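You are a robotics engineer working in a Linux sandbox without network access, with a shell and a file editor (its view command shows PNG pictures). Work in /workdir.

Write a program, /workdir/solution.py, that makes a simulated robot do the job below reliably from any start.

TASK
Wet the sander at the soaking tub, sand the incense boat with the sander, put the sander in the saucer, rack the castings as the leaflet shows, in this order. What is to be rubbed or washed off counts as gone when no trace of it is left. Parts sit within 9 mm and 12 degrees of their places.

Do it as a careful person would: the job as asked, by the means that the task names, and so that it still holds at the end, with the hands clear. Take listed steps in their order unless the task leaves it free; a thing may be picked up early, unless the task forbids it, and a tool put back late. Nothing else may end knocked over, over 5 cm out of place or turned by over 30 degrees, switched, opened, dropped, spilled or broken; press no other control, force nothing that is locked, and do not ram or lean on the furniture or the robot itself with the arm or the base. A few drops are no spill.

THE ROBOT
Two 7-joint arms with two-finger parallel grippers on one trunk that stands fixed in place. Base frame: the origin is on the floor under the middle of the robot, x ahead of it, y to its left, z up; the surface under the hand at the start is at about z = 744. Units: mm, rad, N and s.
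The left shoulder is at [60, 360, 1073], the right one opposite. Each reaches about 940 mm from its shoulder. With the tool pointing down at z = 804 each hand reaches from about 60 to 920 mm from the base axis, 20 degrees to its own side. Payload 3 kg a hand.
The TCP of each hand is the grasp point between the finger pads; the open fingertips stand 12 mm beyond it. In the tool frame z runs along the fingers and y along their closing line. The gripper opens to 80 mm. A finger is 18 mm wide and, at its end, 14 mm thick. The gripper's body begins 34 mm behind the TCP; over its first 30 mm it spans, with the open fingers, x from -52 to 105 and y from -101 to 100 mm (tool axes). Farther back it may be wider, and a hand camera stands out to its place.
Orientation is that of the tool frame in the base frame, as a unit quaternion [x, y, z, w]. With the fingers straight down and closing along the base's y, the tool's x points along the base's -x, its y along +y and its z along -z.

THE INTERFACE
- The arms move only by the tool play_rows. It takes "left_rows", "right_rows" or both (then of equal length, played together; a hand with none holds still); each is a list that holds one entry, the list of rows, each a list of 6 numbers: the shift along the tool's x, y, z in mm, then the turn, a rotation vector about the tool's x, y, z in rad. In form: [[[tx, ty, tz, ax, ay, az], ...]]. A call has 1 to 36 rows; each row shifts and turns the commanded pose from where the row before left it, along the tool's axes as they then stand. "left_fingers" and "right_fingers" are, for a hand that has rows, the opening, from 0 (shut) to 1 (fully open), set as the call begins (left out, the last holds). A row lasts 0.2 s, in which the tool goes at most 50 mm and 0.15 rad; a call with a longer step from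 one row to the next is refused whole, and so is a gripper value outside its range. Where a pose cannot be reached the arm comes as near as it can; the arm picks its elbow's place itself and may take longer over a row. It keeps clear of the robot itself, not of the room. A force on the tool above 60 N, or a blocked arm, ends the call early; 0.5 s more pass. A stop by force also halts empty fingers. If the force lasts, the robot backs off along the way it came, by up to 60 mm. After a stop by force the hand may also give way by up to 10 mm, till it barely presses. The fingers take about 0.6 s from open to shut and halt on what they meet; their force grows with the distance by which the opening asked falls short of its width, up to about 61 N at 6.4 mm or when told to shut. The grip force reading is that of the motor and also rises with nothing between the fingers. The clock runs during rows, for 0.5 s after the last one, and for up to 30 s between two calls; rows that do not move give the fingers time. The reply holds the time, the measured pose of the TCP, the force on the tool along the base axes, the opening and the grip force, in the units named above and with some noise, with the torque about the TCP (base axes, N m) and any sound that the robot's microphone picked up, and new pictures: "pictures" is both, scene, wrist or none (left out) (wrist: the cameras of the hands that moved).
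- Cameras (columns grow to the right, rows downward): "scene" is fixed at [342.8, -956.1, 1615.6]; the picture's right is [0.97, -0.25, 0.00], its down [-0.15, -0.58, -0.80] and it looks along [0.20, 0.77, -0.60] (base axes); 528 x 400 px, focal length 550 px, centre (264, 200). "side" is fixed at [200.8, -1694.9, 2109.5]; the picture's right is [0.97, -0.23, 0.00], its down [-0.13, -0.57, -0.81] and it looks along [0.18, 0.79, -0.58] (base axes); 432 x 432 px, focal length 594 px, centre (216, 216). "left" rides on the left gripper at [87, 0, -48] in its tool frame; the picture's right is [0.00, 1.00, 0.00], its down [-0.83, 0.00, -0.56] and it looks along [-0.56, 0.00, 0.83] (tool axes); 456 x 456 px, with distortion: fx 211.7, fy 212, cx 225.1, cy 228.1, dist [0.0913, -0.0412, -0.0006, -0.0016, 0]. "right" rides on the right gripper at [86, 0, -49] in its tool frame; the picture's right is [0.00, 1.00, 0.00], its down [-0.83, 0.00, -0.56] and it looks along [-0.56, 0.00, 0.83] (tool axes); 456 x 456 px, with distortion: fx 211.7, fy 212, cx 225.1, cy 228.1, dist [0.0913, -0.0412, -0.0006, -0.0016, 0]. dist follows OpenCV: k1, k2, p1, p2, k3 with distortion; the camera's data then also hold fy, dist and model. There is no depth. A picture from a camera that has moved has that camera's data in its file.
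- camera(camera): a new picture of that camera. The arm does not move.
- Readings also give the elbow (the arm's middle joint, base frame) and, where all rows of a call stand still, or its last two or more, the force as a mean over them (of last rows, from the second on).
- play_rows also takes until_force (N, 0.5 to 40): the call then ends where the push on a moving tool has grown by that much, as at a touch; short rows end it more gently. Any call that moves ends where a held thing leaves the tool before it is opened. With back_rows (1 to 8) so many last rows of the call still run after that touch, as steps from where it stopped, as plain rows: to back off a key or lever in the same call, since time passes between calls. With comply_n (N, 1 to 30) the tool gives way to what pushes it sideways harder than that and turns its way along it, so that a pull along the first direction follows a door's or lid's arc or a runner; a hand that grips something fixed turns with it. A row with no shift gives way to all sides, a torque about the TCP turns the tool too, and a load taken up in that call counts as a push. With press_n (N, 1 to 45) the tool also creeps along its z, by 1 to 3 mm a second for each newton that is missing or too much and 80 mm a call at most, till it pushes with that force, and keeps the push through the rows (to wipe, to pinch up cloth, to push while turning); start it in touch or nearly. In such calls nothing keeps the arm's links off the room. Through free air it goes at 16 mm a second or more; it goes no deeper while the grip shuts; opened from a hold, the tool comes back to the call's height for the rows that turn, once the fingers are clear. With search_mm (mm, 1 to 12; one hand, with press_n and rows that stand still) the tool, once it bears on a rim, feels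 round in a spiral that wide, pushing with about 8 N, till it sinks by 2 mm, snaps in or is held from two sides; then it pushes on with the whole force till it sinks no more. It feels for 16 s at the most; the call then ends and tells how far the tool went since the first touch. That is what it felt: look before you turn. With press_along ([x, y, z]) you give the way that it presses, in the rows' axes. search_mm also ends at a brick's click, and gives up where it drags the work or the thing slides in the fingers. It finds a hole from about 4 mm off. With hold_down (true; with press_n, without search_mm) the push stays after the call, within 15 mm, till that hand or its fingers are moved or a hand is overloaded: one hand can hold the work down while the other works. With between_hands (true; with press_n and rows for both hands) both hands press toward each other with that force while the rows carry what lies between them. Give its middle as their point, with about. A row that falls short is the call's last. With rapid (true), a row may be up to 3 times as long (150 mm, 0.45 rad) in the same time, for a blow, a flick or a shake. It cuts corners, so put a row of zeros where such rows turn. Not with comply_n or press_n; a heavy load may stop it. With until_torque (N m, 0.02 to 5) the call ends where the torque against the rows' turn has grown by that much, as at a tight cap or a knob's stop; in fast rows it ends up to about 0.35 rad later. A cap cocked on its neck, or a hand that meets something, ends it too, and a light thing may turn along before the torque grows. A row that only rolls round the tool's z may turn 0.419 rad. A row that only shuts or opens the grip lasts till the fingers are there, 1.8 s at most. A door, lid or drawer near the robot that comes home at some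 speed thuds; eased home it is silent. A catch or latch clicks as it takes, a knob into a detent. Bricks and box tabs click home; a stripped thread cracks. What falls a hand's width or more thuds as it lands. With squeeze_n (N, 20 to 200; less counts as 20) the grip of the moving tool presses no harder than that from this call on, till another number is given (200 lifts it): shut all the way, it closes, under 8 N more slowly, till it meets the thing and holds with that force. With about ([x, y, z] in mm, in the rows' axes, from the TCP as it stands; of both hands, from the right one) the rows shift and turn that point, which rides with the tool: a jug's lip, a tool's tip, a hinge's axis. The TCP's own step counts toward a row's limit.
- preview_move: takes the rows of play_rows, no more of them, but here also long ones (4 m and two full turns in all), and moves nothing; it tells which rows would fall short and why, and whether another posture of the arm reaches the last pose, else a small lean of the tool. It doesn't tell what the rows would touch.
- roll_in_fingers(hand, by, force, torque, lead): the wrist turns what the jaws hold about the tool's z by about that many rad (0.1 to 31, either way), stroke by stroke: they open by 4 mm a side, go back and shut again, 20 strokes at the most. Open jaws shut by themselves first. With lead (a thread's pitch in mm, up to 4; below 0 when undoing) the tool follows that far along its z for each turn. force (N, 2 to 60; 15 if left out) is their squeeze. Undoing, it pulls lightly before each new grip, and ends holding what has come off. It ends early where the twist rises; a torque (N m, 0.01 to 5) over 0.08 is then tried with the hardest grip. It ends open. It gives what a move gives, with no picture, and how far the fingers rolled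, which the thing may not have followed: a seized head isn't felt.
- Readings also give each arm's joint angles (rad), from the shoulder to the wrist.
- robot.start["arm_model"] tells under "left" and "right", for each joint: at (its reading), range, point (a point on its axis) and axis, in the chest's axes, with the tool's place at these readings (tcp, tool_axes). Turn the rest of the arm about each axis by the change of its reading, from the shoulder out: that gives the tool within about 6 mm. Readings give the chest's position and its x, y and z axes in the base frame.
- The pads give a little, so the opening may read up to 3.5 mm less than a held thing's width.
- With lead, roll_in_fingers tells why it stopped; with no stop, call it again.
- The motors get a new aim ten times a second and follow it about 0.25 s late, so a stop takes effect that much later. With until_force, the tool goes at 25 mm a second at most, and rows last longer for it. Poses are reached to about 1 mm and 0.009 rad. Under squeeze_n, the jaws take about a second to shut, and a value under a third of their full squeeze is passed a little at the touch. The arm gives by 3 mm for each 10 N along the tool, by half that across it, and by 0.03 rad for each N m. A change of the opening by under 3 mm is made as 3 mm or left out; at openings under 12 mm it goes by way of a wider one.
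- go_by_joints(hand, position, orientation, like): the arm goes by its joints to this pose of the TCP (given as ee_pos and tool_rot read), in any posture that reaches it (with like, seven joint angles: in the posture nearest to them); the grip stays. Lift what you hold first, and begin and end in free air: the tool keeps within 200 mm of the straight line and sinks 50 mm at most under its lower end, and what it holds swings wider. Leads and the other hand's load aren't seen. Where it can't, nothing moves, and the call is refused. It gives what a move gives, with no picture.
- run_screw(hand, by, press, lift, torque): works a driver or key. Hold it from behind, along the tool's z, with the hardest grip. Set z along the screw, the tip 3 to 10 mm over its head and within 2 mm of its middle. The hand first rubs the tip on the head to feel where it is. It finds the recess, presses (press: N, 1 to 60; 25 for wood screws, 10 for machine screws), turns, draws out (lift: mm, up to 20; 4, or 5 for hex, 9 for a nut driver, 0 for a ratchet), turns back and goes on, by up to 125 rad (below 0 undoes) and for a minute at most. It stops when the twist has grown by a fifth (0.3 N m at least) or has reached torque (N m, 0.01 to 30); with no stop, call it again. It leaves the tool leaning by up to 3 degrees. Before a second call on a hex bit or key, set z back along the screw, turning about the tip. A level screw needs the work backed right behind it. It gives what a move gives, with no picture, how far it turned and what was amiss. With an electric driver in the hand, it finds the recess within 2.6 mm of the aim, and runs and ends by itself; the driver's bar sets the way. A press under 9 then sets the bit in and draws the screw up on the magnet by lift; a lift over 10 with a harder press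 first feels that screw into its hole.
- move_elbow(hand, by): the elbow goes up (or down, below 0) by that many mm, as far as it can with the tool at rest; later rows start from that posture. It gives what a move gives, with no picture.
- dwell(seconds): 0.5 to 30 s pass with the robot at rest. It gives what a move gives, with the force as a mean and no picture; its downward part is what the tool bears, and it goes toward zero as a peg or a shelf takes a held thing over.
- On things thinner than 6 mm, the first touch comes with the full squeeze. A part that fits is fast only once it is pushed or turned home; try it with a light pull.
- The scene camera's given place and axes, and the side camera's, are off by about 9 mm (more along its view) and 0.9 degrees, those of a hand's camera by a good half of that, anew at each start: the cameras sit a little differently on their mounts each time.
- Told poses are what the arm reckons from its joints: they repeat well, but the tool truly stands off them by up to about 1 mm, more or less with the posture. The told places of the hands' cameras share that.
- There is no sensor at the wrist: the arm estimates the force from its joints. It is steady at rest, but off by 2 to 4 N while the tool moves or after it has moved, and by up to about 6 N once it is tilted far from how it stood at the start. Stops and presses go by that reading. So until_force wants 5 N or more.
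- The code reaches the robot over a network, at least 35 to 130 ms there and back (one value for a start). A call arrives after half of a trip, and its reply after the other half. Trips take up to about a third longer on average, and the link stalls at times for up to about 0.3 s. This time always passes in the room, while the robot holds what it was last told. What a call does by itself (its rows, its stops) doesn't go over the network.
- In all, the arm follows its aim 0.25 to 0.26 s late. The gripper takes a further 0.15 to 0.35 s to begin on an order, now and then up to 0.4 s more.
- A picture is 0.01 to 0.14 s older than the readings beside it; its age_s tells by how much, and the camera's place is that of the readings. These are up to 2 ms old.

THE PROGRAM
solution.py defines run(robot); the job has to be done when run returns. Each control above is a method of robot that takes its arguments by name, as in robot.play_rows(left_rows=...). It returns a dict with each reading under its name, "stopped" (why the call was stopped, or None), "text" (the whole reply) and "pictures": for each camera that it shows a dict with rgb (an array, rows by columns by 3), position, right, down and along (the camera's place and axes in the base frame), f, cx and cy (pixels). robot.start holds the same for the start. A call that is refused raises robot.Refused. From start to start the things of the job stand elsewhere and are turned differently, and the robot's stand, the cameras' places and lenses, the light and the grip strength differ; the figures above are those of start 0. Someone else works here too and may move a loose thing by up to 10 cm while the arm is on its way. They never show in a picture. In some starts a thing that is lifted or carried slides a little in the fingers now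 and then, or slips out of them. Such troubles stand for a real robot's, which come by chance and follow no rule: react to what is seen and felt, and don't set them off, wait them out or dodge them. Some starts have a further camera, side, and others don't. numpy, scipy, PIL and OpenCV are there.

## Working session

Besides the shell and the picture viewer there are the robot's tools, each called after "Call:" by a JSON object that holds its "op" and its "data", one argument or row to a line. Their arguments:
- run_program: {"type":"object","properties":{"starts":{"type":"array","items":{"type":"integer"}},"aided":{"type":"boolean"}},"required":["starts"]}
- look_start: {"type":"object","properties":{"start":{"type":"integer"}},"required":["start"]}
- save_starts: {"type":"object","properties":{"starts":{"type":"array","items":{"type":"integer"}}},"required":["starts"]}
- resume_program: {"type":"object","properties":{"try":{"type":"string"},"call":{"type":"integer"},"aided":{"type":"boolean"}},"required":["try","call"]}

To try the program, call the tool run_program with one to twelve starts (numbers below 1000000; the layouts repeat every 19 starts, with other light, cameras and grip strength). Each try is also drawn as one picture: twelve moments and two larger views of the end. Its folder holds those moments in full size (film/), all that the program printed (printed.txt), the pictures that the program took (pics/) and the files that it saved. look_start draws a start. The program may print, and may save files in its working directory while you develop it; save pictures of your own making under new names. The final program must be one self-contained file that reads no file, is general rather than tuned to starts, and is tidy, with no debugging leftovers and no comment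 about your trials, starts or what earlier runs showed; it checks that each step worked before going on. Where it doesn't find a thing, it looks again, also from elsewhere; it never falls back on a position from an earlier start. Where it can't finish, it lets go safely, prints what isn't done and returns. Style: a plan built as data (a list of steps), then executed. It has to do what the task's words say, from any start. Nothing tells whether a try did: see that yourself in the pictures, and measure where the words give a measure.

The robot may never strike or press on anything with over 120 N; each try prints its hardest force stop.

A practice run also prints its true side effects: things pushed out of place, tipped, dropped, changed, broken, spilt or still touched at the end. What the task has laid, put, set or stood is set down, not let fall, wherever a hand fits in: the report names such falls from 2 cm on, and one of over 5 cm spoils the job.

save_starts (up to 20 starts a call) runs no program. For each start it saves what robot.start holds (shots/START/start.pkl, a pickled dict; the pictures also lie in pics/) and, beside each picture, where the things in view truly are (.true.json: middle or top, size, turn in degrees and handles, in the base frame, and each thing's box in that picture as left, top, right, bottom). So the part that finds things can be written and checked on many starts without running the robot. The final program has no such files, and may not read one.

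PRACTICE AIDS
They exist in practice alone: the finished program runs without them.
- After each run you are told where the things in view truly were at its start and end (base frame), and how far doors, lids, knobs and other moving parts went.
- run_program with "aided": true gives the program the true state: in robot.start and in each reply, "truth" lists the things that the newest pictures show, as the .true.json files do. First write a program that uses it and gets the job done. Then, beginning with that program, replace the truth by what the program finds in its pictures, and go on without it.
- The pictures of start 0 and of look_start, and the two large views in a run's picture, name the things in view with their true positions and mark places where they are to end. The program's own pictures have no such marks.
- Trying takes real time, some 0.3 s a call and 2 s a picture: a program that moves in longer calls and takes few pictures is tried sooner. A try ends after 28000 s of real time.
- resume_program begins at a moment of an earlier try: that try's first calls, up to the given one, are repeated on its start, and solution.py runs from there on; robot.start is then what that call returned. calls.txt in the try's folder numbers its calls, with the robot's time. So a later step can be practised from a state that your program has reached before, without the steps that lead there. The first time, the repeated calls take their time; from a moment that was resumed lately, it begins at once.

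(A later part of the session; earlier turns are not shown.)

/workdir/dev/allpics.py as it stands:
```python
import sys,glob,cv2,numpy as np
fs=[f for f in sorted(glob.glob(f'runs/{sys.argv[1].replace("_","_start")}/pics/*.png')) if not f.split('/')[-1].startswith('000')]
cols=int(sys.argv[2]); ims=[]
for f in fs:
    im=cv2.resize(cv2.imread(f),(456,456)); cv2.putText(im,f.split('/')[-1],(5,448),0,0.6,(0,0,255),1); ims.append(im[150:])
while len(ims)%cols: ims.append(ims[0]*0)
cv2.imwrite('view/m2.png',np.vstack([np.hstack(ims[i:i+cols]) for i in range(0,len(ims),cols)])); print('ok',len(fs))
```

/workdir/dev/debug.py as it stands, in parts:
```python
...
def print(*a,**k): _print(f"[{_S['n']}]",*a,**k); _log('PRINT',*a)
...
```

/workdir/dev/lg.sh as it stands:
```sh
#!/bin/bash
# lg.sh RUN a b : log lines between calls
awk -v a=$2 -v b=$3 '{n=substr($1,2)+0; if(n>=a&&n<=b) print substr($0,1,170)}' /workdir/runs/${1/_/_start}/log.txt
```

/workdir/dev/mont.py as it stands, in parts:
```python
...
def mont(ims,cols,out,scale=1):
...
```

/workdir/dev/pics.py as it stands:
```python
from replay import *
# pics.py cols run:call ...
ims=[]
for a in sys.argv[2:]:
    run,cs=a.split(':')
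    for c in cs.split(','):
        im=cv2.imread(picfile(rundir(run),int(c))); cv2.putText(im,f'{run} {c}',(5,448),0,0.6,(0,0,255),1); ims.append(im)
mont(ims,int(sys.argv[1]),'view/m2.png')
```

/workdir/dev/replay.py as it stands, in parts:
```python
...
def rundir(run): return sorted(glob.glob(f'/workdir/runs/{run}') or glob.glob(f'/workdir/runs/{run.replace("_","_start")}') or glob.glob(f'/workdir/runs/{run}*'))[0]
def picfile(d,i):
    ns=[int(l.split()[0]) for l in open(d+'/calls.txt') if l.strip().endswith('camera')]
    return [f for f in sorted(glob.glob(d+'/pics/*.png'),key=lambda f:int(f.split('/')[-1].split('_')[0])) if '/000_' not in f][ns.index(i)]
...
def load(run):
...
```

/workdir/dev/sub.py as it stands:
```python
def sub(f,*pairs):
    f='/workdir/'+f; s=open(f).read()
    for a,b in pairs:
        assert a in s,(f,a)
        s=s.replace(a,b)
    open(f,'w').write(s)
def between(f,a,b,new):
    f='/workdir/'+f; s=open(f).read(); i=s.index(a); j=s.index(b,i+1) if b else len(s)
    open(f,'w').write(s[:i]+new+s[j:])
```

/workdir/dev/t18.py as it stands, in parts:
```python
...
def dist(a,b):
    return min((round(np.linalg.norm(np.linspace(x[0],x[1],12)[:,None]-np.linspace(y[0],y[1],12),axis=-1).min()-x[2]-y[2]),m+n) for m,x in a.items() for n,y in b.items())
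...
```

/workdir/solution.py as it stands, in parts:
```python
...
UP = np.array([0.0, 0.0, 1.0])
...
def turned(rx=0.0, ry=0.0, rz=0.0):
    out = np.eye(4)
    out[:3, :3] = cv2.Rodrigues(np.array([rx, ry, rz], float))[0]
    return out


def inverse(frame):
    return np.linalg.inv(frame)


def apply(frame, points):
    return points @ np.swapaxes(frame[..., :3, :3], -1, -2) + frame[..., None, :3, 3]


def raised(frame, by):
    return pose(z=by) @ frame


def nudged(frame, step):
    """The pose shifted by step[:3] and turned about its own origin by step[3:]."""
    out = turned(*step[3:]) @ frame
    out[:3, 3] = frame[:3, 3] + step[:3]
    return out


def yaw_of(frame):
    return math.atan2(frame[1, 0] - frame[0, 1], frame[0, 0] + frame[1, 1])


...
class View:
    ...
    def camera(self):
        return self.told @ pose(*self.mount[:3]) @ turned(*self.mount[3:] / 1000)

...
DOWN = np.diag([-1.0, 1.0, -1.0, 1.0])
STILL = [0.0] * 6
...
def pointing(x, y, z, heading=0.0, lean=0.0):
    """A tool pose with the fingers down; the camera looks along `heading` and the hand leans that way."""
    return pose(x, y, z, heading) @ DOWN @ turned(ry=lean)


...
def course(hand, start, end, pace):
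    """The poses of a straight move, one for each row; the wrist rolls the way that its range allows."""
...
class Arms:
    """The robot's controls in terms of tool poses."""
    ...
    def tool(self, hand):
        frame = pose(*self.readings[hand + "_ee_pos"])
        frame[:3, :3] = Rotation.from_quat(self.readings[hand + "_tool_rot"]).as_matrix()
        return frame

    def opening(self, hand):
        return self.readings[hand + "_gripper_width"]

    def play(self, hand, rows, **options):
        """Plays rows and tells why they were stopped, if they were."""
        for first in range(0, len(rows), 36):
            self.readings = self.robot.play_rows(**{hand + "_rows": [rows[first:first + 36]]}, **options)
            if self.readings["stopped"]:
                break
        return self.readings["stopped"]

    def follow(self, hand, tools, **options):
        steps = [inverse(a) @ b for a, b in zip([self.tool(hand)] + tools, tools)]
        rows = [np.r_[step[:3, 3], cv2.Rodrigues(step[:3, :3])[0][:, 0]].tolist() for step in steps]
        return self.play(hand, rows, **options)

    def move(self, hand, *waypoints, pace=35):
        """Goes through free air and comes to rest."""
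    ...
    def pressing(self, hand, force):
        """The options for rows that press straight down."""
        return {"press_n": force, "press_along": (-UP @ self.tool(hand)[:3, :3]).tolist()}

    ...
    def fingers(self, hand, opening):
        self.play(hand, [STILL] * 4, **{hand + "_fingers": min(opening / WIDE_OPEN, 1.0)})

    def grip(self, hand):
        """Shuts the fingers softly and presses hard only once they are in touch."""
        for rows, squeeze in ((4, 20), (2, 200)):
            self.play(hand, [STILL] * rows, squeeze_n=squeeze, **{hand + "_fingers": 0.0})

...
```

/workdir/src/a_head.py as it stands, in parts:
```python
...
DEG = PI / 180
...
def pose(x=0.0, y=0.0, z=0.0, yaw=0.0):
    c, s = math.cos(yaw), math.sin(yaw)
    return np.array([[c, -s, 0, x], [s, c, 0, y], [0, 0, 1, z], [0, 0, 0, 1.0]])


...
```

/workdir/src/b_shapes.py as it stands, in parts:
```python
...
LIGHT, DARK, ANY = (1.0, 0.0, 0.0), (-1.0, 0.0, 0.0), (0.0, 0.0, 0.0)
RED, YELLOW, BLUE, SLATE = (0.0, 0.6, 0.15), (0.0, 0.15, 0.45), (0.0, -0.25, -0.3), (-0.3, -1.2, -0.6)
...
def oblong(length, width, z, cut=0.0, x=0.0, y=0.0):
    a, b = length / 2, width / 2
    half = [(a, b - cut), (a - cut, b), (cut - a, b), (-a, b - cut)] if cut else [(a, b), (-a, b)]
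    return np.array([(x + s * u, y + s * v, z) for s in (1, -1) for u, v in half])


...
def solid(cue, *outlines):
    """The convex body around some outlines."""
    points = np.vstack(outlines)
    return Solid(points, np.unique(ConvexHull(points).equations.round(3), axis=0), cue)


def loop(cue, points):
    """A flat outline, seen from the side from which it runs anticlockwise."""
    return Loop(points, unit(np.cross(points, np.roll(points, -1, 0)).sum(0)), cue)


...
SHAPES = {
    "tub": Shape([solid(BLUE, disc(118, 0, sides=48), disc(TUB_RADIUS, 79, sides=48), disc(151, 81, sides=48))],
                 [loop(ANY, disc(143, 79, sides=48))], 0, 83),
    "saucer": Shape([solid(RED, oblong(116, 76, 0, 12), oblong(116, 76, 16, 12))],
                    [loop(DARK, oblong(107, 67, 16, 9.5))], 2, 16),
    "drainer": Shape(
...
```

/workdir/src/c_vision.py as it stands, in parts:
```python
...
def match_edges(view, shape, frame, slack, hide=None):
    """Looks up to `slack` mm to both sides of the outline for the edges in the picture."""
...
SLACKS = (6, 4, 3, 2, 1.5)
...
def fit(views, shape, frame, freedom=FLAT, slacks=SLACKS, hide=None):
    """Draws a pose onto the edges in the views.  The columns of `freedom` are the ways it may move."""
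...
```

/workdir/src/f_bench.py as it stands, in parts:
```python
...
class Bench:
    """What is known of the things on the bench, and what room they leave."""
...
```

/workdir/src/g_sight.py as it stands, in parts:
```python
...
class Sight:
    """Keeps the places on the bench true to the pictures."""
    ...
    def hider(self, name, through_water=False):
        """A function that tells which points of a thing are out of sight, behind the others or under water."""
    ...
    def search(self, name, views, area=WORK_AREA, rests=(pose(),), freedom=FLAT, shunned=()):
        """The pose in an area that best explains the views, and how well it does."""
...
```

```bash
cd /workdir; python3 - <<'E'
import sys; sys.path.insert(0,'dev')
from sub import sub
sub('src/b_shapes.py',('''[solid(RED, oblong(116, 76, 0, 12), oblong(116, 76, 16, 12))],
                    [loop(DARK, oblong(107, 67, 16, 9.5))], 2, 16),''','''[solid(RED, oblong(114, 74, 0, 12), oblong(117, 77, 14, 12), oblong(104, 64, 16, 10))],
                    [loop(DARK, oblong(107.5, 68, 14.5, 10))], 2, 16),'''))
E
cat > dev/t23.py <<'E'
# how near do things that have not moved come to being called missing?
from replay import *
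import collections
R=collections.defaultdict(list)
for s in (55,65,66,67,68,69,70,71,72,73,74,75):
    run=f'057_{s}'; V,C,log=load(run); txt=open(rundir(run)+'/log.txt').read()
    P={}
    for n,k in (('tub','tub'),('leaflet','leafl'),('drainer','drain'),('saucer','sauce')):
        x,y,z,w=map(float,re.findall(k+r'\((.*?),(.*?),(.*?),(.*?)\)',txt)[-1]); P[n]=pose(x,y,z,w*DEG)
    b=Bench(); b.places=P; b.level=z; S=Sight(b)
    end=[i for i,n,_ in C if n=='saucer'][-2]
    for i,(k,kw,o) in enumerate(log,1):
        if k=='camera' and i<end:
            v=V[i]
            for n,f in P.items():
                m=match_edges(v,SHAPES[n],f,1.5,S.hider(n))
                if m and m.share>.45 and math.dist(f[:3,3],v.told[:3,3])<400:
                    R[n].append((round(fit([v],SHAPES[n],f,slacks=SLACKS[2:],hide=S.hider(n))[1],2),s,i))
for n in R: print(n,len(R[n]),sorted(R[n])[:8])
E
OMP_NUM_THREADS=1 python3 dev/t23.py; head -30 dev/t17.py
```

```text
drainer 124 [(0.34, 69, 157), (0.45, 69, 162), (0.6, 68, 79), (0.6, 73, 276), (0.61, 73, 238), (0.62, 68, 159), (0.63, 73, 96), (0.64, 73, 159)]
saucer 161 [(0.37, 72, 68), (0.51, 73, 134), (0.53, 71, 266), (0.53, 73, 197), (0.54, 71, 117), (0.54, 71, 181), (0.57, 73, 159), (0.58, 70, 120)]
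tub 77 [(0.52, 65, 154), (0.57, 65, 75), (0.58, 71, 274), (0.59, 65, 190), (0.62, 65, 150), (0.62, 66, 53), (0.63, 75, 57), (0.65, 55, 64)]
leaflet 9 [(0.7, 66, 33), (0.74, 69, 140), (0.75, 68, 117), (0.77, 68, 79), (0.77, 68, 159), (0.77, 68, 197), (0.88, 68, 138), (0.91, 68, 28)]
from replay import *
# joint states at each stroke call
for run in sys.argv[1:]:
    start,log=pickle.load(open(rundir(run)+'/log.pkl','rb')); last=-99
    for i,(k,kw,o) in enumerate(log,1):
        if k=='play_rows' and kw.get('press_n')==10:
            bad=bool(o['stopped']) or 'out of reach' in o['text']
            if i-last>14 or bad:
                h='left' if 'left_rows' in kw else 'right'; s=f"{run} {i} {h[0]} {'BAD' if bad else '   '}"
                for g in HANDS:
                    t=tool_of(o,g); w=t[:3,3]-WRIST_BEHIND*t[:3,2]-SHOULDERS[g]; e=o[g+'_elbow']-SHOULDERS[g]
                    a,b=unit(np.cross(w,e)),unit(np.cross(w,UP)); sw=math.atan2(np.cross(b,a)@unit(w),a@b)
                    s+=f" | {np.round(o[g+'_joint angles'],1).tolist()} sw {sw:.2f}"
                d=np.subtract(o['left_ee_pos'],o['right_ee_pos'])
                print(s,round(math.atan2(d[1],d[0])/DEG))
            last=i
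```

```bash
cd /workdir; grep -v "confirm\|in hand\|search\|took True\|lowered" runs/057_start72/log.txt | cut -c1-130 | sed -n 7,200p
```

```text
[37 t103] station right (613.1,-111.5,744.0,-75) [-26, -14]
[37 t103] take right sander w41 z-9 l14
[52 t151] take left boat w56 z5 l30
[65 t186] set down left (613.1,-61.5,744.0,30)
[76 t204] take left boat w56 z1 l0
[83 t218] set down left (613.1,-111.5,744.0,105)
[93 t235] take left boat w56 z1 l0
[100 t248] set down left (613.1,-111.5,744.0,105)
[122 t293] sand half 3
[128 t313] take left boat w56 z-2 l26
[170 t446] smooth True
[170 t446] sanded 3
[170 t446] take left boat w6.5 z4 l10
[177 t463] set down left (613.1,-111.5,744.0,-75)
[199 t514] sand half 0
[205 t534] take left boat w56 z-2 l26
[247 t667] smooth True
[247 t667] sanded 0
[247 t667] set down right (551.2,-199.1,747.5,104)
[261 t697] take right boat w56 z1 l0
[268 t711] set down right (682.8,-272.1,757.0,-77)
[278 t729] take left taper pot w50 z-14 l10
[289 t755] set down left (613.1,-61.5,744.0,-180)
[299 t774] take right taper pot w50 z-14 l0
[309 t798] set down right (759.3,-209.8,762.0,148)
[342 t870]   inspect taper pot False False False False
[354 t904]   inspect taper pot True (742.6,58.5,769.0,10) T90 0.89 
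[354 t904] make way taper pot
[365 t942] take left taper pot w68 z-34 l10
[372 t973] set down left (639.1,-27.4,769.0,-23) T90
[382 t988] take right taper pot w50 z-34 l0
[387 t1022]   took False 79.9
[387 t1022] take right taper pot w50 z-12 l45
[394 t1041] set down right (759.3,-209.8,762.0,-54)
[405 t1063] take right second taper pot w50 z-3 l20
[414 t1080] set down right (800.0,-381.2,762.0,126)
[415 t1083] STOP stopped in row 12 (right hand): the held thing left the tool; the commanded pose is now the measured one
[415 t1083] PRINT rack the other taper pot: the right hand fell short: stopped in row 12 (right hand): the held thing left the too
[435 t1124]   inspect second taper pot True (712.6,101.6,773.0,118) T90 0.66 
[435 t1124] take left second taper pot w68 z-34 l0
[442 t1164] set down left (589.1,-37.4,769.0,-45) T90
[453 t1185] take right second taper pot w50 z-34 l0
[458 t1220]   took False 80.1
[458 t1220] take right second taper pot w50 z-12 l45
[465 t1240] set down right (563.1,-51.5,744.0,135)
[476 t1261] take right second taper pot w50 z-14 l0
[483 t1276] set down right (800.0,-381.2,762.0,36)
[494 t1298] take left cube pot w48 z3 l0
[504 t1322] set down left (669.8,195.9,748.0,-150)
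[515 t1342] take right cube pot w48 z-3 l10
[528 t1373] set down right (779.7,-295.4,762.0,103)
[538 t1395] take right six-sided pot w50 z-3 l0
[545 t1411] set down right (713.3,-401.3,762.0,163)
[562 t1447] PRINT The job is done.
[562 t1447] end cpu 169
```

```bash
cd /workdir; dev/lg.sh 057_72 299 354; python3 dev/replay.py 057_72 303 322 | cut -c1-210; python3 dev/pics.py 3 057_72:$(awk '$1>=304 && $1<=336 && /camera/{printf "%s%s",s,$1; s=","}' runs/057_start72/calls.txt | cut -d, -f1-9) && echo ok
```

```text
[299 t774]   confirm taper pot True (612.1,-62.8,744.0,-173) 0.91 
[299 t774] take right taper pot w50 z-14 l0
[304 t789]   confirm taper pot True (612.0,-62.9,744.0,-174) 0.86 
[309 t798]   took True 48.8
[309 t798] set down right (759.3,-209.8,762.0,148)
[311 t802]   in hand taper pot  [-1.0, -0.4, -0.1] 1.5 
[311 t802]   confirm drainer True (733.9,-306.2,744.0,-77) 0.76 
[315 t812]   lowered 0.2 [-0.3, 0.8, -1.1]
[319 t817]     search taper pot (683.3,-253.9,762.0,-171) 0.4
[319 t817]   confirm taper pot False (759.2,-209.9,762.0,148) 0.02 
[321 t820]     search taper pot (691.2,-316.7,787.0,-77) T90 0.41
[323 t824]     search taper pot (689.6,-287.8,787.0,105) T90 0.28
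[325 t830]     search taper pot (685.6,-249.7,762.0,-4) 0.26
[330 t842]     search taper pot (692.1,-271.9,762.0,17) 0.44
[342 t870]     search taper pot (695.5,-309.3,762.0,-171) 0.21
[342 t870]     search taper pot (693.9,-322.9,787.0,-74) T90 0.32
[342 t870]     search taper pot (697.2,-307.9,830.0,0) T180 0.19
[342 t870]   inspect taper pot False False False False
[344 t882]     search taper pot (742.8,58.1,769.0,11) T90 0.63
[354 t904]     search taper pot (763.9,61.8,744.0,9) 0.22
[354 t904]     search taper pot (742.6,58.4,769.0,-170) T90 0.79
[354 t904]     search taper pot (766.2,61.6,812.0,153) T180 0.17
[354 t904]   inspect taper pot True (742.6,58.5,769.0,10) T90 0.89 
[354 t904] make way taper pot
303 r 32 {} 788.6 [613.1, -63.0, 853.2] [-1.0, -0.3, -1.8] 79.4   
304 camera {'camera': 'right'}
305 r 6 {} 790.5 [611.8, -62.4, 854.3] [-0.6, -0.4, -1.6] 79.4   
306 r 4 {'fingers': 0.81} 792.2 [611.8, -62.4, 854.3] [-0.7, -0.3, -1.4] 64.5   
307 r 12 {'l_force': 6} 795.2 [611.7, -62.6, 797.9] [-0.4, -0.6, -1.8] 64.5   
308 r 4 {'ueeze_n': 20, 'fingers': 0.0} 797.4 [611.7, -62.6, 797.9] [-0.3, -0.7, -1.8] 48.8   
309 r 2 {'ueeze_n': 200, 'fingers': 0.0} 798.3 [611.7, -62.7, 797.9] [-0.3, -0.6, -1.9] 48.8   
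310 r 18 {} 802.5 [759.2, -208.7, 903.6] [0.7, 1.3, -2.2] 48.8   
311 camera {'camera': 'right'}
312 r 6 {} 804.6 [760.6, -209.0, 902.6] [-0.2, 0.1, -2.5] 48.8   
313 r 16 {'l_force': 6} 808.4 [759.1, -208.5, 824.7] [-0.8, 0.5, -2.0] 48.8   
314 r 13 {'l_force': 6} 810.9 [759.9, -209.2, 816.3] [-0.9, 0.8, -0.3] 48.8 stopped in row 10 (right hand): the force on the tool changed by as much as was asked; the  
315 r 7 {'l_force': 6} 812.3 [759.9, -209.0, 816.2] [-0.3, 0.8, -1.1] 48.8 stopped in row 4 (right hand): the force on the tool changed by as much as was asked; the   
316 r 4 {'fingers': 0.8} 814.0 [759.9, -209.1, 816.0] [-0.1, 0.4, -1.4] 63.8   
317 r 3 {} 815.2 [759.3, -208.3, 883.6] [-0.1, 1.2, -1.9] 63.8   
318 r 4 {'fingers': 1.0} 816.9 [759.4, -208.3, 883.2] [-0.1, 1.2, -1.6] 79.9   
319 camera {'camera': 'right'}
320 r 12 {} 820.1 [758.7, -209.9, 944.6] [-0.9, -0.7, -2.9] 79.9   
321 camera {'camera': 'right'}
322 r 14 {} 823.9 [759.6, -209.8, 959.1] [-0.6, 0.2, -2.5] 79.9   
ok
```

View /workdir/view/m2.png

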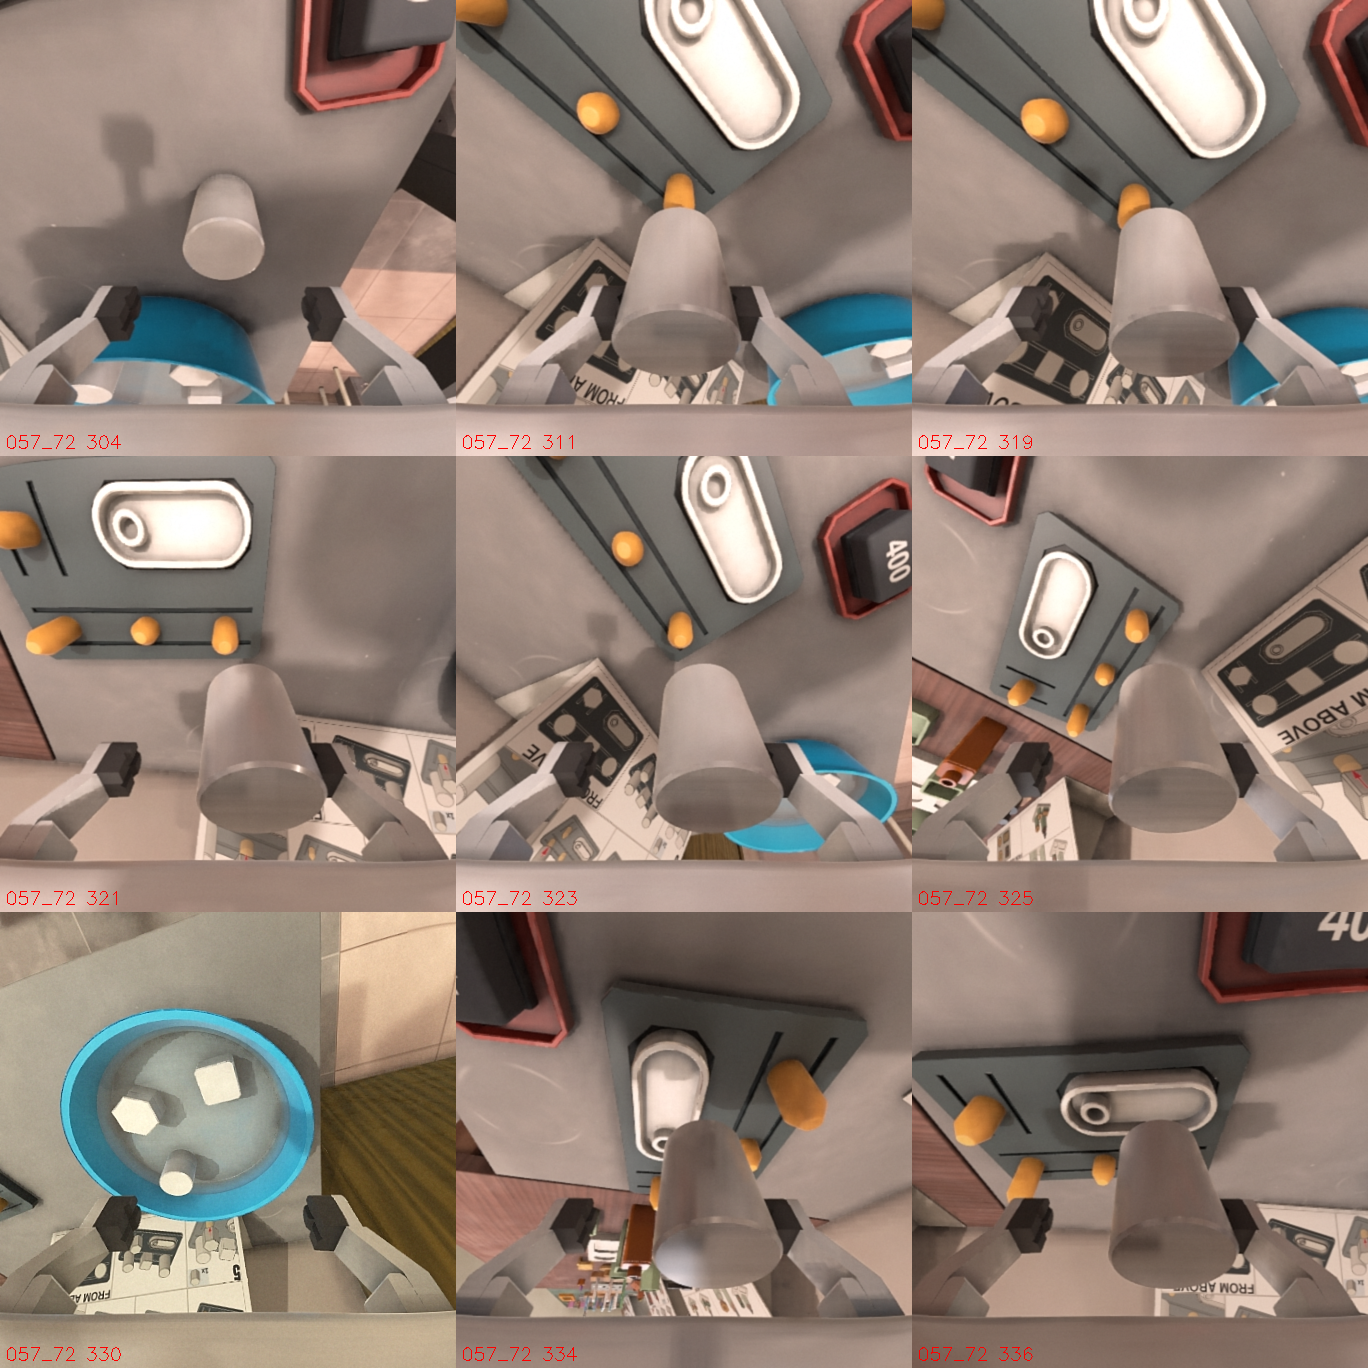

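```bash
cd /workdir; python3 - <<'E'
import glob,re,collections
c=collections.Counter()
for f in sorted(glob.glob('runs/0*/log.txt')):
    key=None; low=False
    for l in open(f):
        m=re.search(r'\] take (\w+) (.*) w([\d.]+) z(-?\d+) l(\d+)',l)
        if m: key=(m[2].replace('second ',''),m[3],m[4],m[5]); low=False
        m=re.search(r'took True ([\d.]+)',l)
        if m: w=m[1]
        if 'lowered' in l: low=True
        m=re.search(r'confirm (.*) (True|False)',l)
        if m and low and key and m[1].replace('second ','')==key[0]:
            low=False; c[key]+=1
            if m[2]=='False': print(f,key,w,l[:90].strip())
print(sorted((k[2:],v) for k,v in c.items() if k[0]=='taper pot' and k[1]=='50'))
print({n:sum(v for k,v in c.items() if k[0]==n) for n in {k[0] for k in c}})
E
python3 dev/replay.py 057_72 333 343 | cut -c1-200; grep SOUND runs/057_start72/log.txt runs/049_start55/log.txt | head
python3 - <<'E'
import cv2,numpy as np,glob,sys
sys.path.insert(0,'/workdir/dev')
from replay import *
ims=[]
for run,c in (('057_72',330),('057_72',304),('057_72',319)):
    im=cv2.imread(picfile(rundir(run),c)); im=(255*(im/255.)**0.55).astype(np.uint8)
    ims+= [cv2.resize(im[275:365,x:x+90],None,fx=5,fy=5,interpolation=cv2.INTER_CUBIC) for x in (75,280)]
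mont(ims,3,'/workdir/view/m1.png'); print('ok')
E
```

```text
runs/024_start5/log.txt ('taper pot', '50', '-12', '30') 49.4 [268 t692]   confirm second taper pot False (689.9,6.7,772.3,-180) T90 0.05 err [0.9, -13.
runs/026_start27/log.txt ('boat', '56', '-2', '26') 54.8 [183 t460]   confirm boat False (616.1,-150.0,745.8,-30) 0.01
runs/034_start40/log.txt ('sander', '41', '-7', '60') 41.9 [125 t341]   confirm sander False (734.6,-21.0,745.3,90) 0.23
runs/049_start55/log.txt ('taper pot', '50', '-14', '0') 48.8 [262 t726]   confirm second taper pot False (801.8,-338.2,751.8,17) 0.03
runs/057_start72/log.txt ('taper pot', '50', '-14', '0') 48.8 [319 t817]   confirm taper pot False (759.2,-209.9,762.0,148) 0.02
[(('-12', '30'), 4), (('-12', '34'), 1), (('-12', '37'), 1), (('-12', '45'), 6), (('-14', '0'), 27), (('-14', '10'), 14), (('-14', '20'), 36), (('-14', '25'), 11), (('-3', '20'), 6), (('-3', '25'), 6), (('-34', '0'), 1), (('-51', '15'), 1), (('-9', '0'), 60), (('-9', '20'), 2), (('-9', '25'), 5)]
{'six-sided pot': 80, 'boat': 273, 'cube pot': 154, 'sander': 44, 'taper pot': 188}
333 r 29 {} 855.1 [681.7, -239.3, 878.0] [-1.5, -0.5, -2.1] 79.9   
334 camera {'camera': 'right'}
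335 r 17 {} 859.1 [658.2, -277.6, 879.2] [-0.9, -0.3, -3.3] 79.9   
336 camera {'camera': 'right'}
337 r 18 {} 863.3 [695.6, -307.3, 879.3] [-0.7, 0.0, -0.9] 79.9   
338 move_elbow {'hand': 'right', 'by': 300}
339 camera {'camera': 'right'}
340 r 18 {} 869.1 [727.2, -272.7, 878.9] [-0.9, 1.2, 0.0] 79.9   
341 move_elbow {'hand': 'right', 'by': 300}
342 camera {'camera': 'right'}
343 r 18 {} 881.9 [598.0, -0.0, 1003.1] [-0.9, -0.1, -1.2] 79.9   
ok
```

View /workdir/view/m1.png

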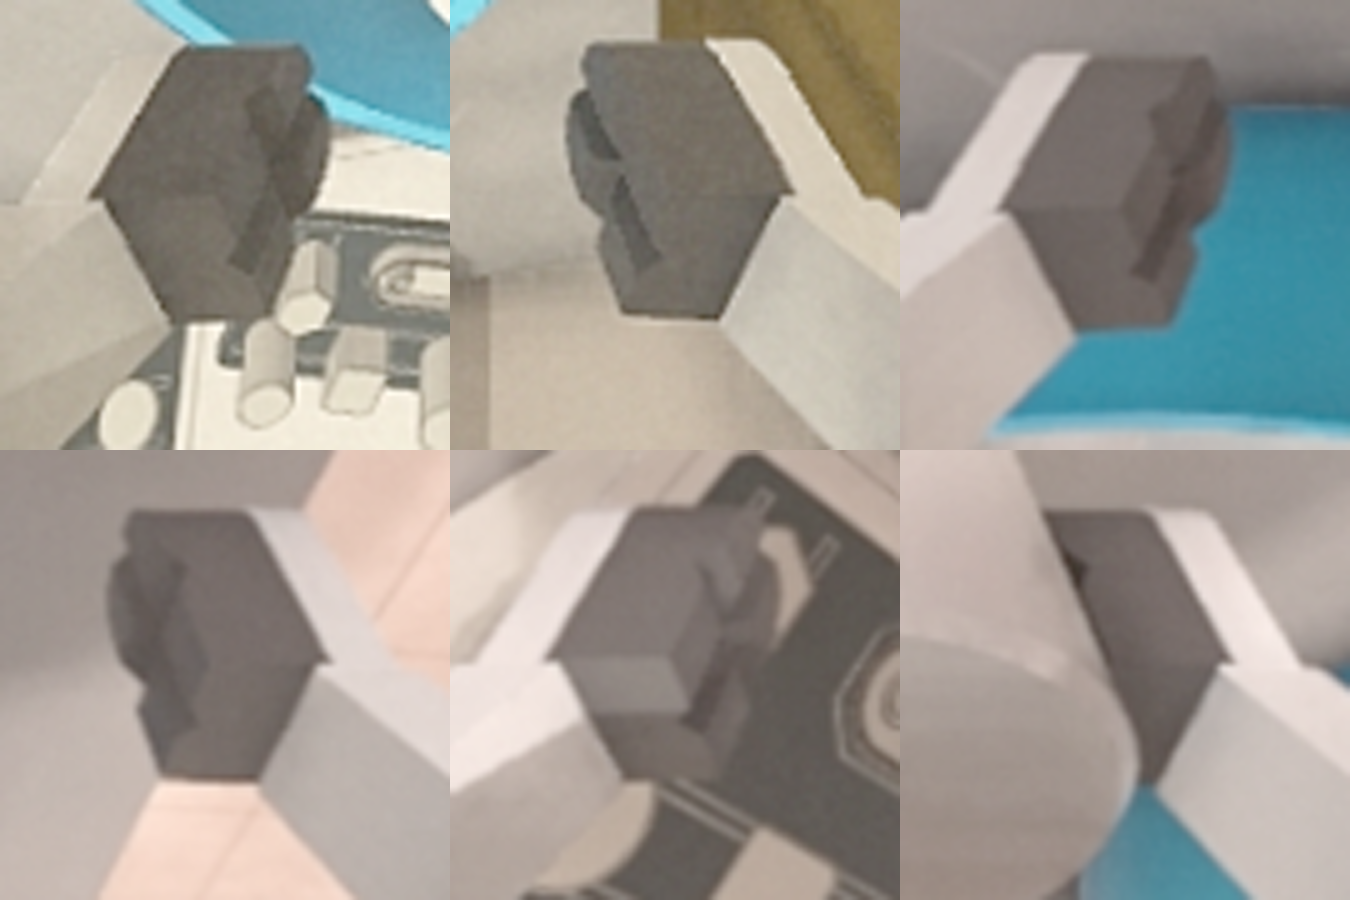

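```bash
cd /workdir; python3 dev/pics.py 3 057_72:339,342,344 049_55:$(awk '$1>=267 && $1<=280 && /camera/{printf "%s%s",s,$1; s=","}' runs/049_start55/calls.txt | cut -d, -f1-3) && echo ok
```

```text
ok
```

View /workdir/view/m2.png

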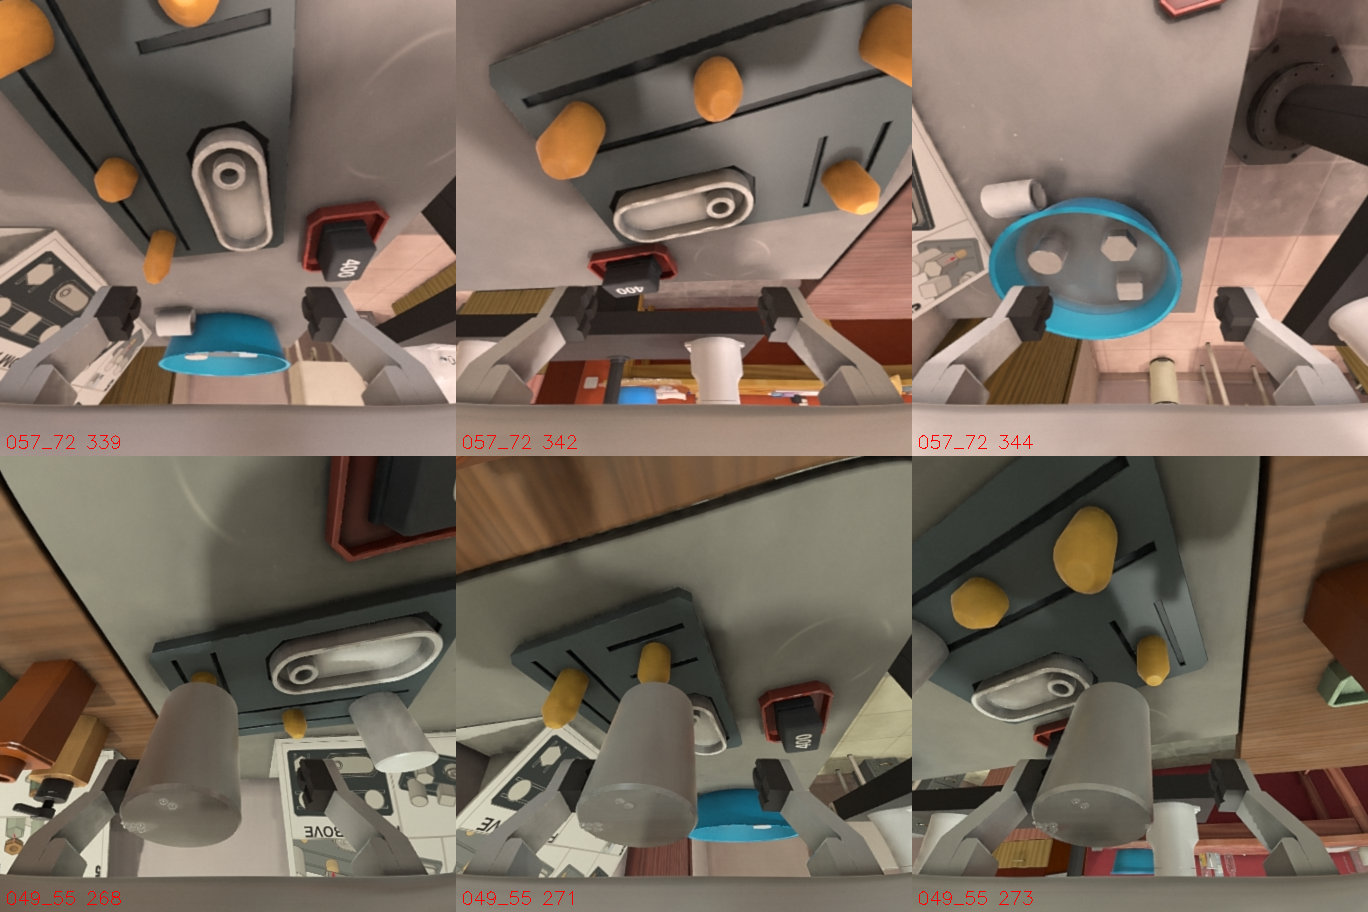

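```bash
cd /workdir; dev/lg.sh 024_5 250 272; python3 dev/replay.py 049_55 265 280 | cut -c1-220
```

```text
[252 t640]   took True 49.4
[252 t640] set down right (774.0,-276.0,765.3,-47)
[255 t647]   in hand second taper pot  [-1.7, 0.7, -0.5] -2.5 err [0.6, -0.4, 2.6] 0.0 tilt 180
[255 t647]     search drainer (688.8,-296.7,747.3,-171) 0.31
[255 t647]   confirm drainer False (730.1,-186.4,747.3,-92) 0.0 err [1.1, -7.4, 0.3] -0.0 tilt 0
[257 t653]   in hand second taper pot  [2.2, -0.2, -1.1] 5.1 err [0.9, 1.0, 0.6] 0.0 tilt 120
[257 t653]     search drainer (729.1,-179.6,747.3,-92) 0.82
[257 t653] set down right (689.3,7.5,772.3,180) T90
[259 t678]   in hand second taper pot  [-0.7, 0.3, -0.4] -14.9 err [-2.4, 0.2, -5.7] 0.0 tilt 93
[264 t687]   lowered -0.2 [3.6, 0.5, -1.0]
[268 t692]     search second taper pot (673.9,-45.8,790.3,90) T90 0.23
[268 t692]   confirm second taper pot False (689.9,6.7,772.3,-180) T90 0.05 err [0.9, -13.3, 0.3] 0.0 tilt 90
[270 t696]     search second taper pot (621.6,18.1,772.3,-177) T90 0.7
265 r 17 {} 734.6 [688.1, -310.8, 868.8] [0.3, -0.4, -2.0] 79.8   
266 camera {'camera': 'right'}
267 r 17 {} 738.7 [659.4, -347.3, 868.8] [-2.2, -1.7, -1.5] 79.8   
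268 camera {'camera': 'right'}
269 r 18 {} 743.1 [693.3, -380.3, 868.1] [-2.2, -0.4, 0.4] 79.8   
270 move_elbow {'hand': 'right', 'by': 300}
271 camera {'camera': 'right'}
272 r 18 {} 748.9 [728.6, -350.2, 869.3] [-2.8, -0.2, -0.4] 79.8   
273 camera {'camera': 'right'}
274 r 22 {} 762.6 [802.0, -337.7, 949.2] [-1.3, 0.0, -0.8] 79.8   
275 camera {'camera': 'right'}
276 r 22 {} 768.8 [802.5, -338.6, 964.2] [-1.3, 0.0, -1.4] 79.8   
277 camera {'camera': 'right'}
278 r 15 {} 773.5 [674.0, -217.5, 869.1] [0.1, 0.7, -1.2] 79.8   
279 camera {'camera': 'right'}
280 r 17 {} 777.6 [652.4, -258.0, 869.0] [-0.5, -0.1, -0.7] 79.8   
```

```bash
cd /workdir; cat src/*.py > solution.py; cat >> solution.py <<'E'

def run(robot):
    a=Arms(robot); h='right'
    def show(s): print(s,a.readings[h+'_ee_pos'],a.readings[h+'_force'],a.opening(h),str(a.readings.get('stopped'))[:18])
    def where():
        t=min((t for t in robot.camera(camera=h)['truth'] if t['name']=='taper pot'),key=lambda t:math.dist(t['centre'],a.tool(h)[:3,3]))
        p=apply(inverse(a.tool(h)),np.array([t['centre']]))[0]; print('   pot',t['centre'],t['tilt'],p.round(1)); return p
    home=a.tool(h)
    a.fingers(h,64); side=np.sign(where()[1])
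    for f,ang in ((8,0.1),(15,0.1),(25,0.1),(25,0.2),(25,-0.2)):
        tilted=home@turned(rx=side*ang)
        a.move(h,raised(tilted,12),pace=5)
        a.play(h,[STILL]*10,**a.pressing(h,f)); show(f'press {f} {ang}'); where()
        a.move(h,raised(home,18),pace=5)
        if where()[2]>30: print('FREE'); break
E
python3 -c "import solution"
```

```text
(no output)
```

Call:
{"op": "resume_program", "data": {
  "try": "049_start55",
  "call": 258,
  "aided": true
}}

```text
start 55: the program crashed; ended at 740 s after 16 calls; force stops 0; side effects: drain tall1 is still touched; picture: runs/058_start55/film.png
truly, at the start (base frame, mm): sander middle [532.0, -105.0, 753.0], turned -92.0 degrees; soaking tub middle [570.0, 232.0, 775.0], turned 9.0 degrees; incense boat middle [647.0, -13.0, 743.0], turned -49.0 degrees; saucer top [552.0, -235.0, 737.0], turned 107.0 degrees; peg drainer middle [730.0, -267.0, 769.0], turned -73.0 degrees; taper pot middle [529.0, 163.0, 771.0], turned 9.0 degrees; taper pot middle [639.0, 191.0, 771.0], turned 9.0 degrees; cube pot middle [611.0, 301.0, 759.0], turned 9.0 degrees; six-sided pot middle [501.0, 273.0, 764.0], turned 9.0 degrees; saucer middle [552.0, -235.0, 741.0], turned -73.0 degrees; liner flask middle [732.0, -512.0, 787.0], turned -80.0 degrees; soap pump middle [827.0, -536.0, 795.0], turned -80.0 degrees; soap holder middle [638.0, -588.0, 745.0], turned -80.0 degrees; dispenser sleeve middle [746.0, -595.0, 776.0], turned -80.0 degrees; pump stand middle [837.0, -534.0, 772.0], turned -80.0 degrees
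truly, at the end (base frame, mm): sander middle [553.0, -236.0, 757.0], turned -73.0 degrees; soaking tub middle [570.0, 232.0, 775.0], turned 9.0 degrees; incense boat middle [678.0, -237.0, 756.0], turned -74.0 degrees; saucer top [552.0, -235.0, 737.0], turned 107.0 degrees; peg drainer middle [730.0, -268.0, 769.0], turned -73.0 degrees; taper pot middle [794.0, -343.0, 786.0], turned -156.0 degrees; taper pot middle [749.0, -169.0, 785.0], turned -20.0 degrees; cube pot middle [611.0, 301.0, 760.0], turned 9.0 degrees; six-sided pot middle [501.0, 273.0, 764.0], turned 10.0 degrees; liner flask middle [732.0, -512.0, 787.0], turned -80.0 degrees; pump stand middle [837.0, -534.0, 772.0], turned -80.0 degrees; dispenser sleeve middle [746.0, -595.0, 776.0], turned -80.0 degrees; saucer middle [552.0, -235.0, 741.0], turned -73.0 degrees; soap holder middle [638.0, -588.0, 745.0], turned -80.0 degrees; drainer leaflet middle [929.0, -31.0, 866.0], turned -81.0 degrees; bathroom set leaflet middle [1043.0, -713.0, 866.0], turned -80.0 degrees
   pot [796.0, -343.0, 786.0] 179 [-1.3 -6.5 19.6]
press 8 0.1 [802.7, -339.1, 808.1] [-3.7, 0.8, 8.8] 63.8 None
   pot [799.0, -342.0, 788.0] 173 [-0.4 -6.4 19.6]
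   pot [796.0, -344.0, 799.0] 178 [-1.4 -6.2 19.4]
press 15 0.1 [803.8, -338.4, 808.0] [-2.8, -1.0, 14.7] 63.8 None
   pot [800.0, -342.0, 788.0] 174 [-0.8 -6.8 19.5]
   pot [795.0, -343.0, 794.0] 178 [-1.1 -6.7 20. ]
press 25 0.1 [804.4, -339.4, 807.8] [-5.9, -0.5, 25.4] 63.9 None
   pot [800.0, -343.0, 787.0] 175 [-0.4 -7.2 20.3]
Traceback (most recent call last):
  File "solution.py", line 1804, in run
    a.move(h,raised(home,18),pace=5)
    ~~~~~~^^^^^^^^^^^^^^^^^^^^^^^^^^
  File "solution.py", line 639, in move
    raise Setback(f"the {hand} hand fell short: {stopped or 'out of reach'}")
<run_path>.Setback: the right hand fell short: out of reach
```

```bash
cd /workdir; sed -i 's/for f,ang in .*/for f,ang in ((8,-0.1),(14,-0.1),(20,-0.15),(25,-0.15)):/; s/a.move(h,raised(home,18),pace=5)/a.follow(h,course(h,a.tool(h),raised(home,18),5)); a.follow(h,course(h,a.tool(h),raised(home,18),5))/' solution.py; python3 -c "import solution"
```

```text
(no output)
```

Call:
{"op": "resume_program", "data": {
  "try": "049_start55",
  "call": 258,
  "aided": true
}}

```text
start 55: the program ran to its end; ended at 737 s after 14 calls; force stops 0; side effects: none; picture: runs/059_start55/film.png
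truly, at the start (base frame, mm): sander middle [532.0, -105.0, 753.0], turned -92.0 degrees; soaking tub middle [570.0, 232.0, 775.0], turned 9.0 degrees; incense boat middle [647.0, -13.0, 743.0], turned -49.0 degrees; saucer top [552.0, -235.0, 737.0], turned 107.0 degrees; peg drainer middle [730.0, -267.0, 769.0], turned -73.0 degrees; taper pot middle [529.0, 163.0, 771.0], turned 9.0 degrees; taper pot middle [639.0, 191.0, 771.0], turned 9.0 degrees; cube pot middle [611.0, 301.0, 759.0], turned 9.0 degrees; six-sided pot middle [501.0, 273.0, 764.0], turned 9.0 degrees; saucer middle [552.0, -235.0, 741.0], turned -73.0 degrees; liner flask middle [732.0, -512.0, 787.0], turned -80.0 degrees; soap pump middle [827.0, -536.0, 795.0], turned -80.0 degrees; soap holder middle [638.0, -588.0, 745.0], turned -80.0 degrees; dispenser sleeve middle [746.0, -595.0, 776.0], turned -80.0 degrees; pump stand middle [837.0, -534.0, 772.0], turned -80.0 degrees
truly, at the end (base frame, mm): sander middle [553.0, -236.0, 757.0], turned -73.0 degrees; soaking tub middle [570.0, 232.0, 775.0], turned 9.0 degrees; incense boat middle [678.0, -237.0, 756.0], turned -74.0 degrees; saucer top [552.0, -235.0, 737.0], turned 107.0 degrees; peg drainer middle [730.0, -268.0, 769.0], turned -73.0 degrees; taper pot middle [798.0, -344.0, 785.0], turned -156.0 degrees; taper pot middle [749.0, -169.0, 785.0], turned -20.0 degrees; cube pot middle [611.0, 301.0, 760.0], turned 9.0 degrees; six-sided pot middle [501.0, 273.0, 764.0], turned 10.0 degrees; liner flask middle [732.0, -512.0, 787.0], turned -80.0 degrees; pump stand middle [837.0, -534.0, 772.0], turned -80.0 degrees; dispenser sleeve middle [746.0, -595.0, 776.0], turned -80.0 degrees; saucer middle [552.0, -235.0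, 741.0], turned -73.0 degrees; soap holder middle [638.0, -588.0, 745.0], turned -80.0 degrees; drainer leaflet middle [929.0, -31.0, 866.0], turned -81.0 degrees; vanity slab middle [763.0, -760.0, 743.0], turned -80.0 degrees
   pot [796.0, -343.0, 786.0] 179 [-1.3 -6.5 19.6]
press 8 -0.1 [801.9, -339.6, 802.3] [-3.0, 0.1, 8.3] 63.9 None
   pot [797.0, -344.0, 785.0] 180 [-0.7 -4.6 17.9]
   pot [797.0, -343.0, 803.0] 179 [-1.2 -7.1 20.9]
press 14 -0.1 [800.8, -338.6, 786.9] [-0.7, 0.0, 0.3] 63.8 None
   pot [798.0, -344.0, 785.0] 180 [-2.4 -5.4  2.4]
   pot [798.0, -344.0, 785.0] 180 [-2.3 -5.5 38.7]
FREE
```

```bash
cd /workdir; cat > dev/exp_cling.py <<'E'

def run(robot):
    a=Arms(robot); h='right'; rng=np.random.default_rng(1)
    def where():
        t=min((t for t in robot.camera(camera=h)['truth'] if t['name']=='taper pot'),key=lambda t:math.dist(t['centre'],a.tool(h)[:3,3]))
        return t,apply(inverse(a.tool(h)),np.array([t['centre']]))[0]
    head=yaw_of(a.tool(h)@DOWN); t,_=where(); top=t['foot_top_z'][1]
    for depth,lean,n in CLASSES:
        out=[]
        for k in range(n//5):
            for _ in range(5):
                yaw=head+rng.uniform(-.25,.25)
                tool=pose(*t['centre'][:2],top-depth+rng.uniform(-.7,.7),yaw)@pose(rng.uniform(-1.5,1.5))@DOWN@turned(ry=lean*DEG)
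                a.follow(h,course(h,a.tool(h),tool,5)); a.grip(h); w=a.opening(h); a.play(h,[STILL],right_fingers=(w+15)/80)
            t,p=where()
            if abs(p[1])>4.5:
                side=np.sign(p[1]); tilted=nudged(tool,np.r_[0,0,0,0.12*np.cross(side*tool[:3,1],UP)]); rec=[w,p.round(1).tolist()]
                for _ in range(3):
                    a.move(h,raised(tool,10),raised(tilted,10),pace=5)
                    a.move(h,raised(tilted,-8),raised(tilted,10),pace=2); t,q=where()
                    rec.append((t['foot_top_z'][1]-top,t['tilt']))
                    if t['foot_top_z'][1]<top+2: break
                else: print('cannot free',depth,lean,rec); return
                a.move(h,raised(tool,10),pace=5); a.fingers(h,80); out.append(rec)
                a.move(h,pointing(*t['centre'][:2],top-depth,yaw,lean*DEG),pace=5); a.fingers(h,64)
            if t['tilt']<170: print('tipped'); return
        print(depth,lean,n,len(out),out[:4],t['centre'])
CLASSES=[(14,0,150),(9,0,200),(14,10,150),(14,20,150),(14,5,100),(3,20,100)]
E
cat src/*.py dev/exp_cling.py > solution.py; python3 -c "import solution"
```

```text
(no output)
```

Call:
{"op": "resume_program", "data": {
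  "try": "057_start72",
  "call": 307,
  "aided": true
}}

```text
start 72: the program crashed; ended at 1018 s after 169 calls; force stops 0; side effects: none; picture: runs/060_start72/film.png
truly, at the start (base frame, mm): sander middle [602.0, -92.0, 764.0], turned -180.0 degrees; soaking tub middle [670.0, 196.0, 785.0], turned 94.0 degrees; incense boat middle [762.0, -45.0, 754.0], turned 113.0 degrees; saucer top [552.0, -199.0, 747.0], turned 104.0 degrees; peg drainer middle [734.0, -306.0, 780.0], turned -77.0 degrees; taper pot middle [735.0, 149.0, 782.0], turned 94.0 degrees; taper pot middle [717.0, 261.0, 782.0], turned 94.0 degrees; cube pot middle [605.0, 243.0, 770.0], turned 94.0 degrees; six-sided pot middle [623.0, 131.0, 775.0], turned 94.0 degrees; saucer middle [552.0, -199.0, 752.0], turned -76.0 degrees
truly, at the end (base frame, mm): 
Traceback (most recent call last):
  File "solution.py", line 1805, in run
    t,p=where()
        ~~~~~^^
  File "solution.py", line 1795, in where
    t=min((t for t in robot.camera(camera=h)['truth'] if t['name']=='taper pot'),key=lambda t:math.dist(t['centre'],a.tool(h)[:3,3]))
ValueError: min() iterable argument is empty
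```

```bash
cd /workdir; python3 dev/allpics.py 060_72 3; tail -25 runs/060_start72/calls.txt | tr '\n' ';'
```

```text
ok 9
452 988.6 s play_rows;453 989.5 s play_rows;454 990.7 s play_rows;455 990.7 s camera;456 991.9 s play_rows;457 994.2 s play_rows;458 995.2 s play_rows;459 996.1 s play_rows;460 997.3 s play_rows;461 999.6 s play_rows;462 1000.6 s play_rows;463 1001.7 s play_rows;464 1003.1 s play_rows;465 1005.2 s play_rows;466 1006.1 s play_rows;467 1007.1 s play_rows;468 1008.2 s play_rows;469 1010.6 s play_rows;470 1012.0 s play_rows;471 1013.2 s play_rows;472 1014.1 s play_rows;473 1016.5 s play_rows;474 1017.4 s play_rows;475 1018.4 s play_rows;476 1018.4 s camera;
```

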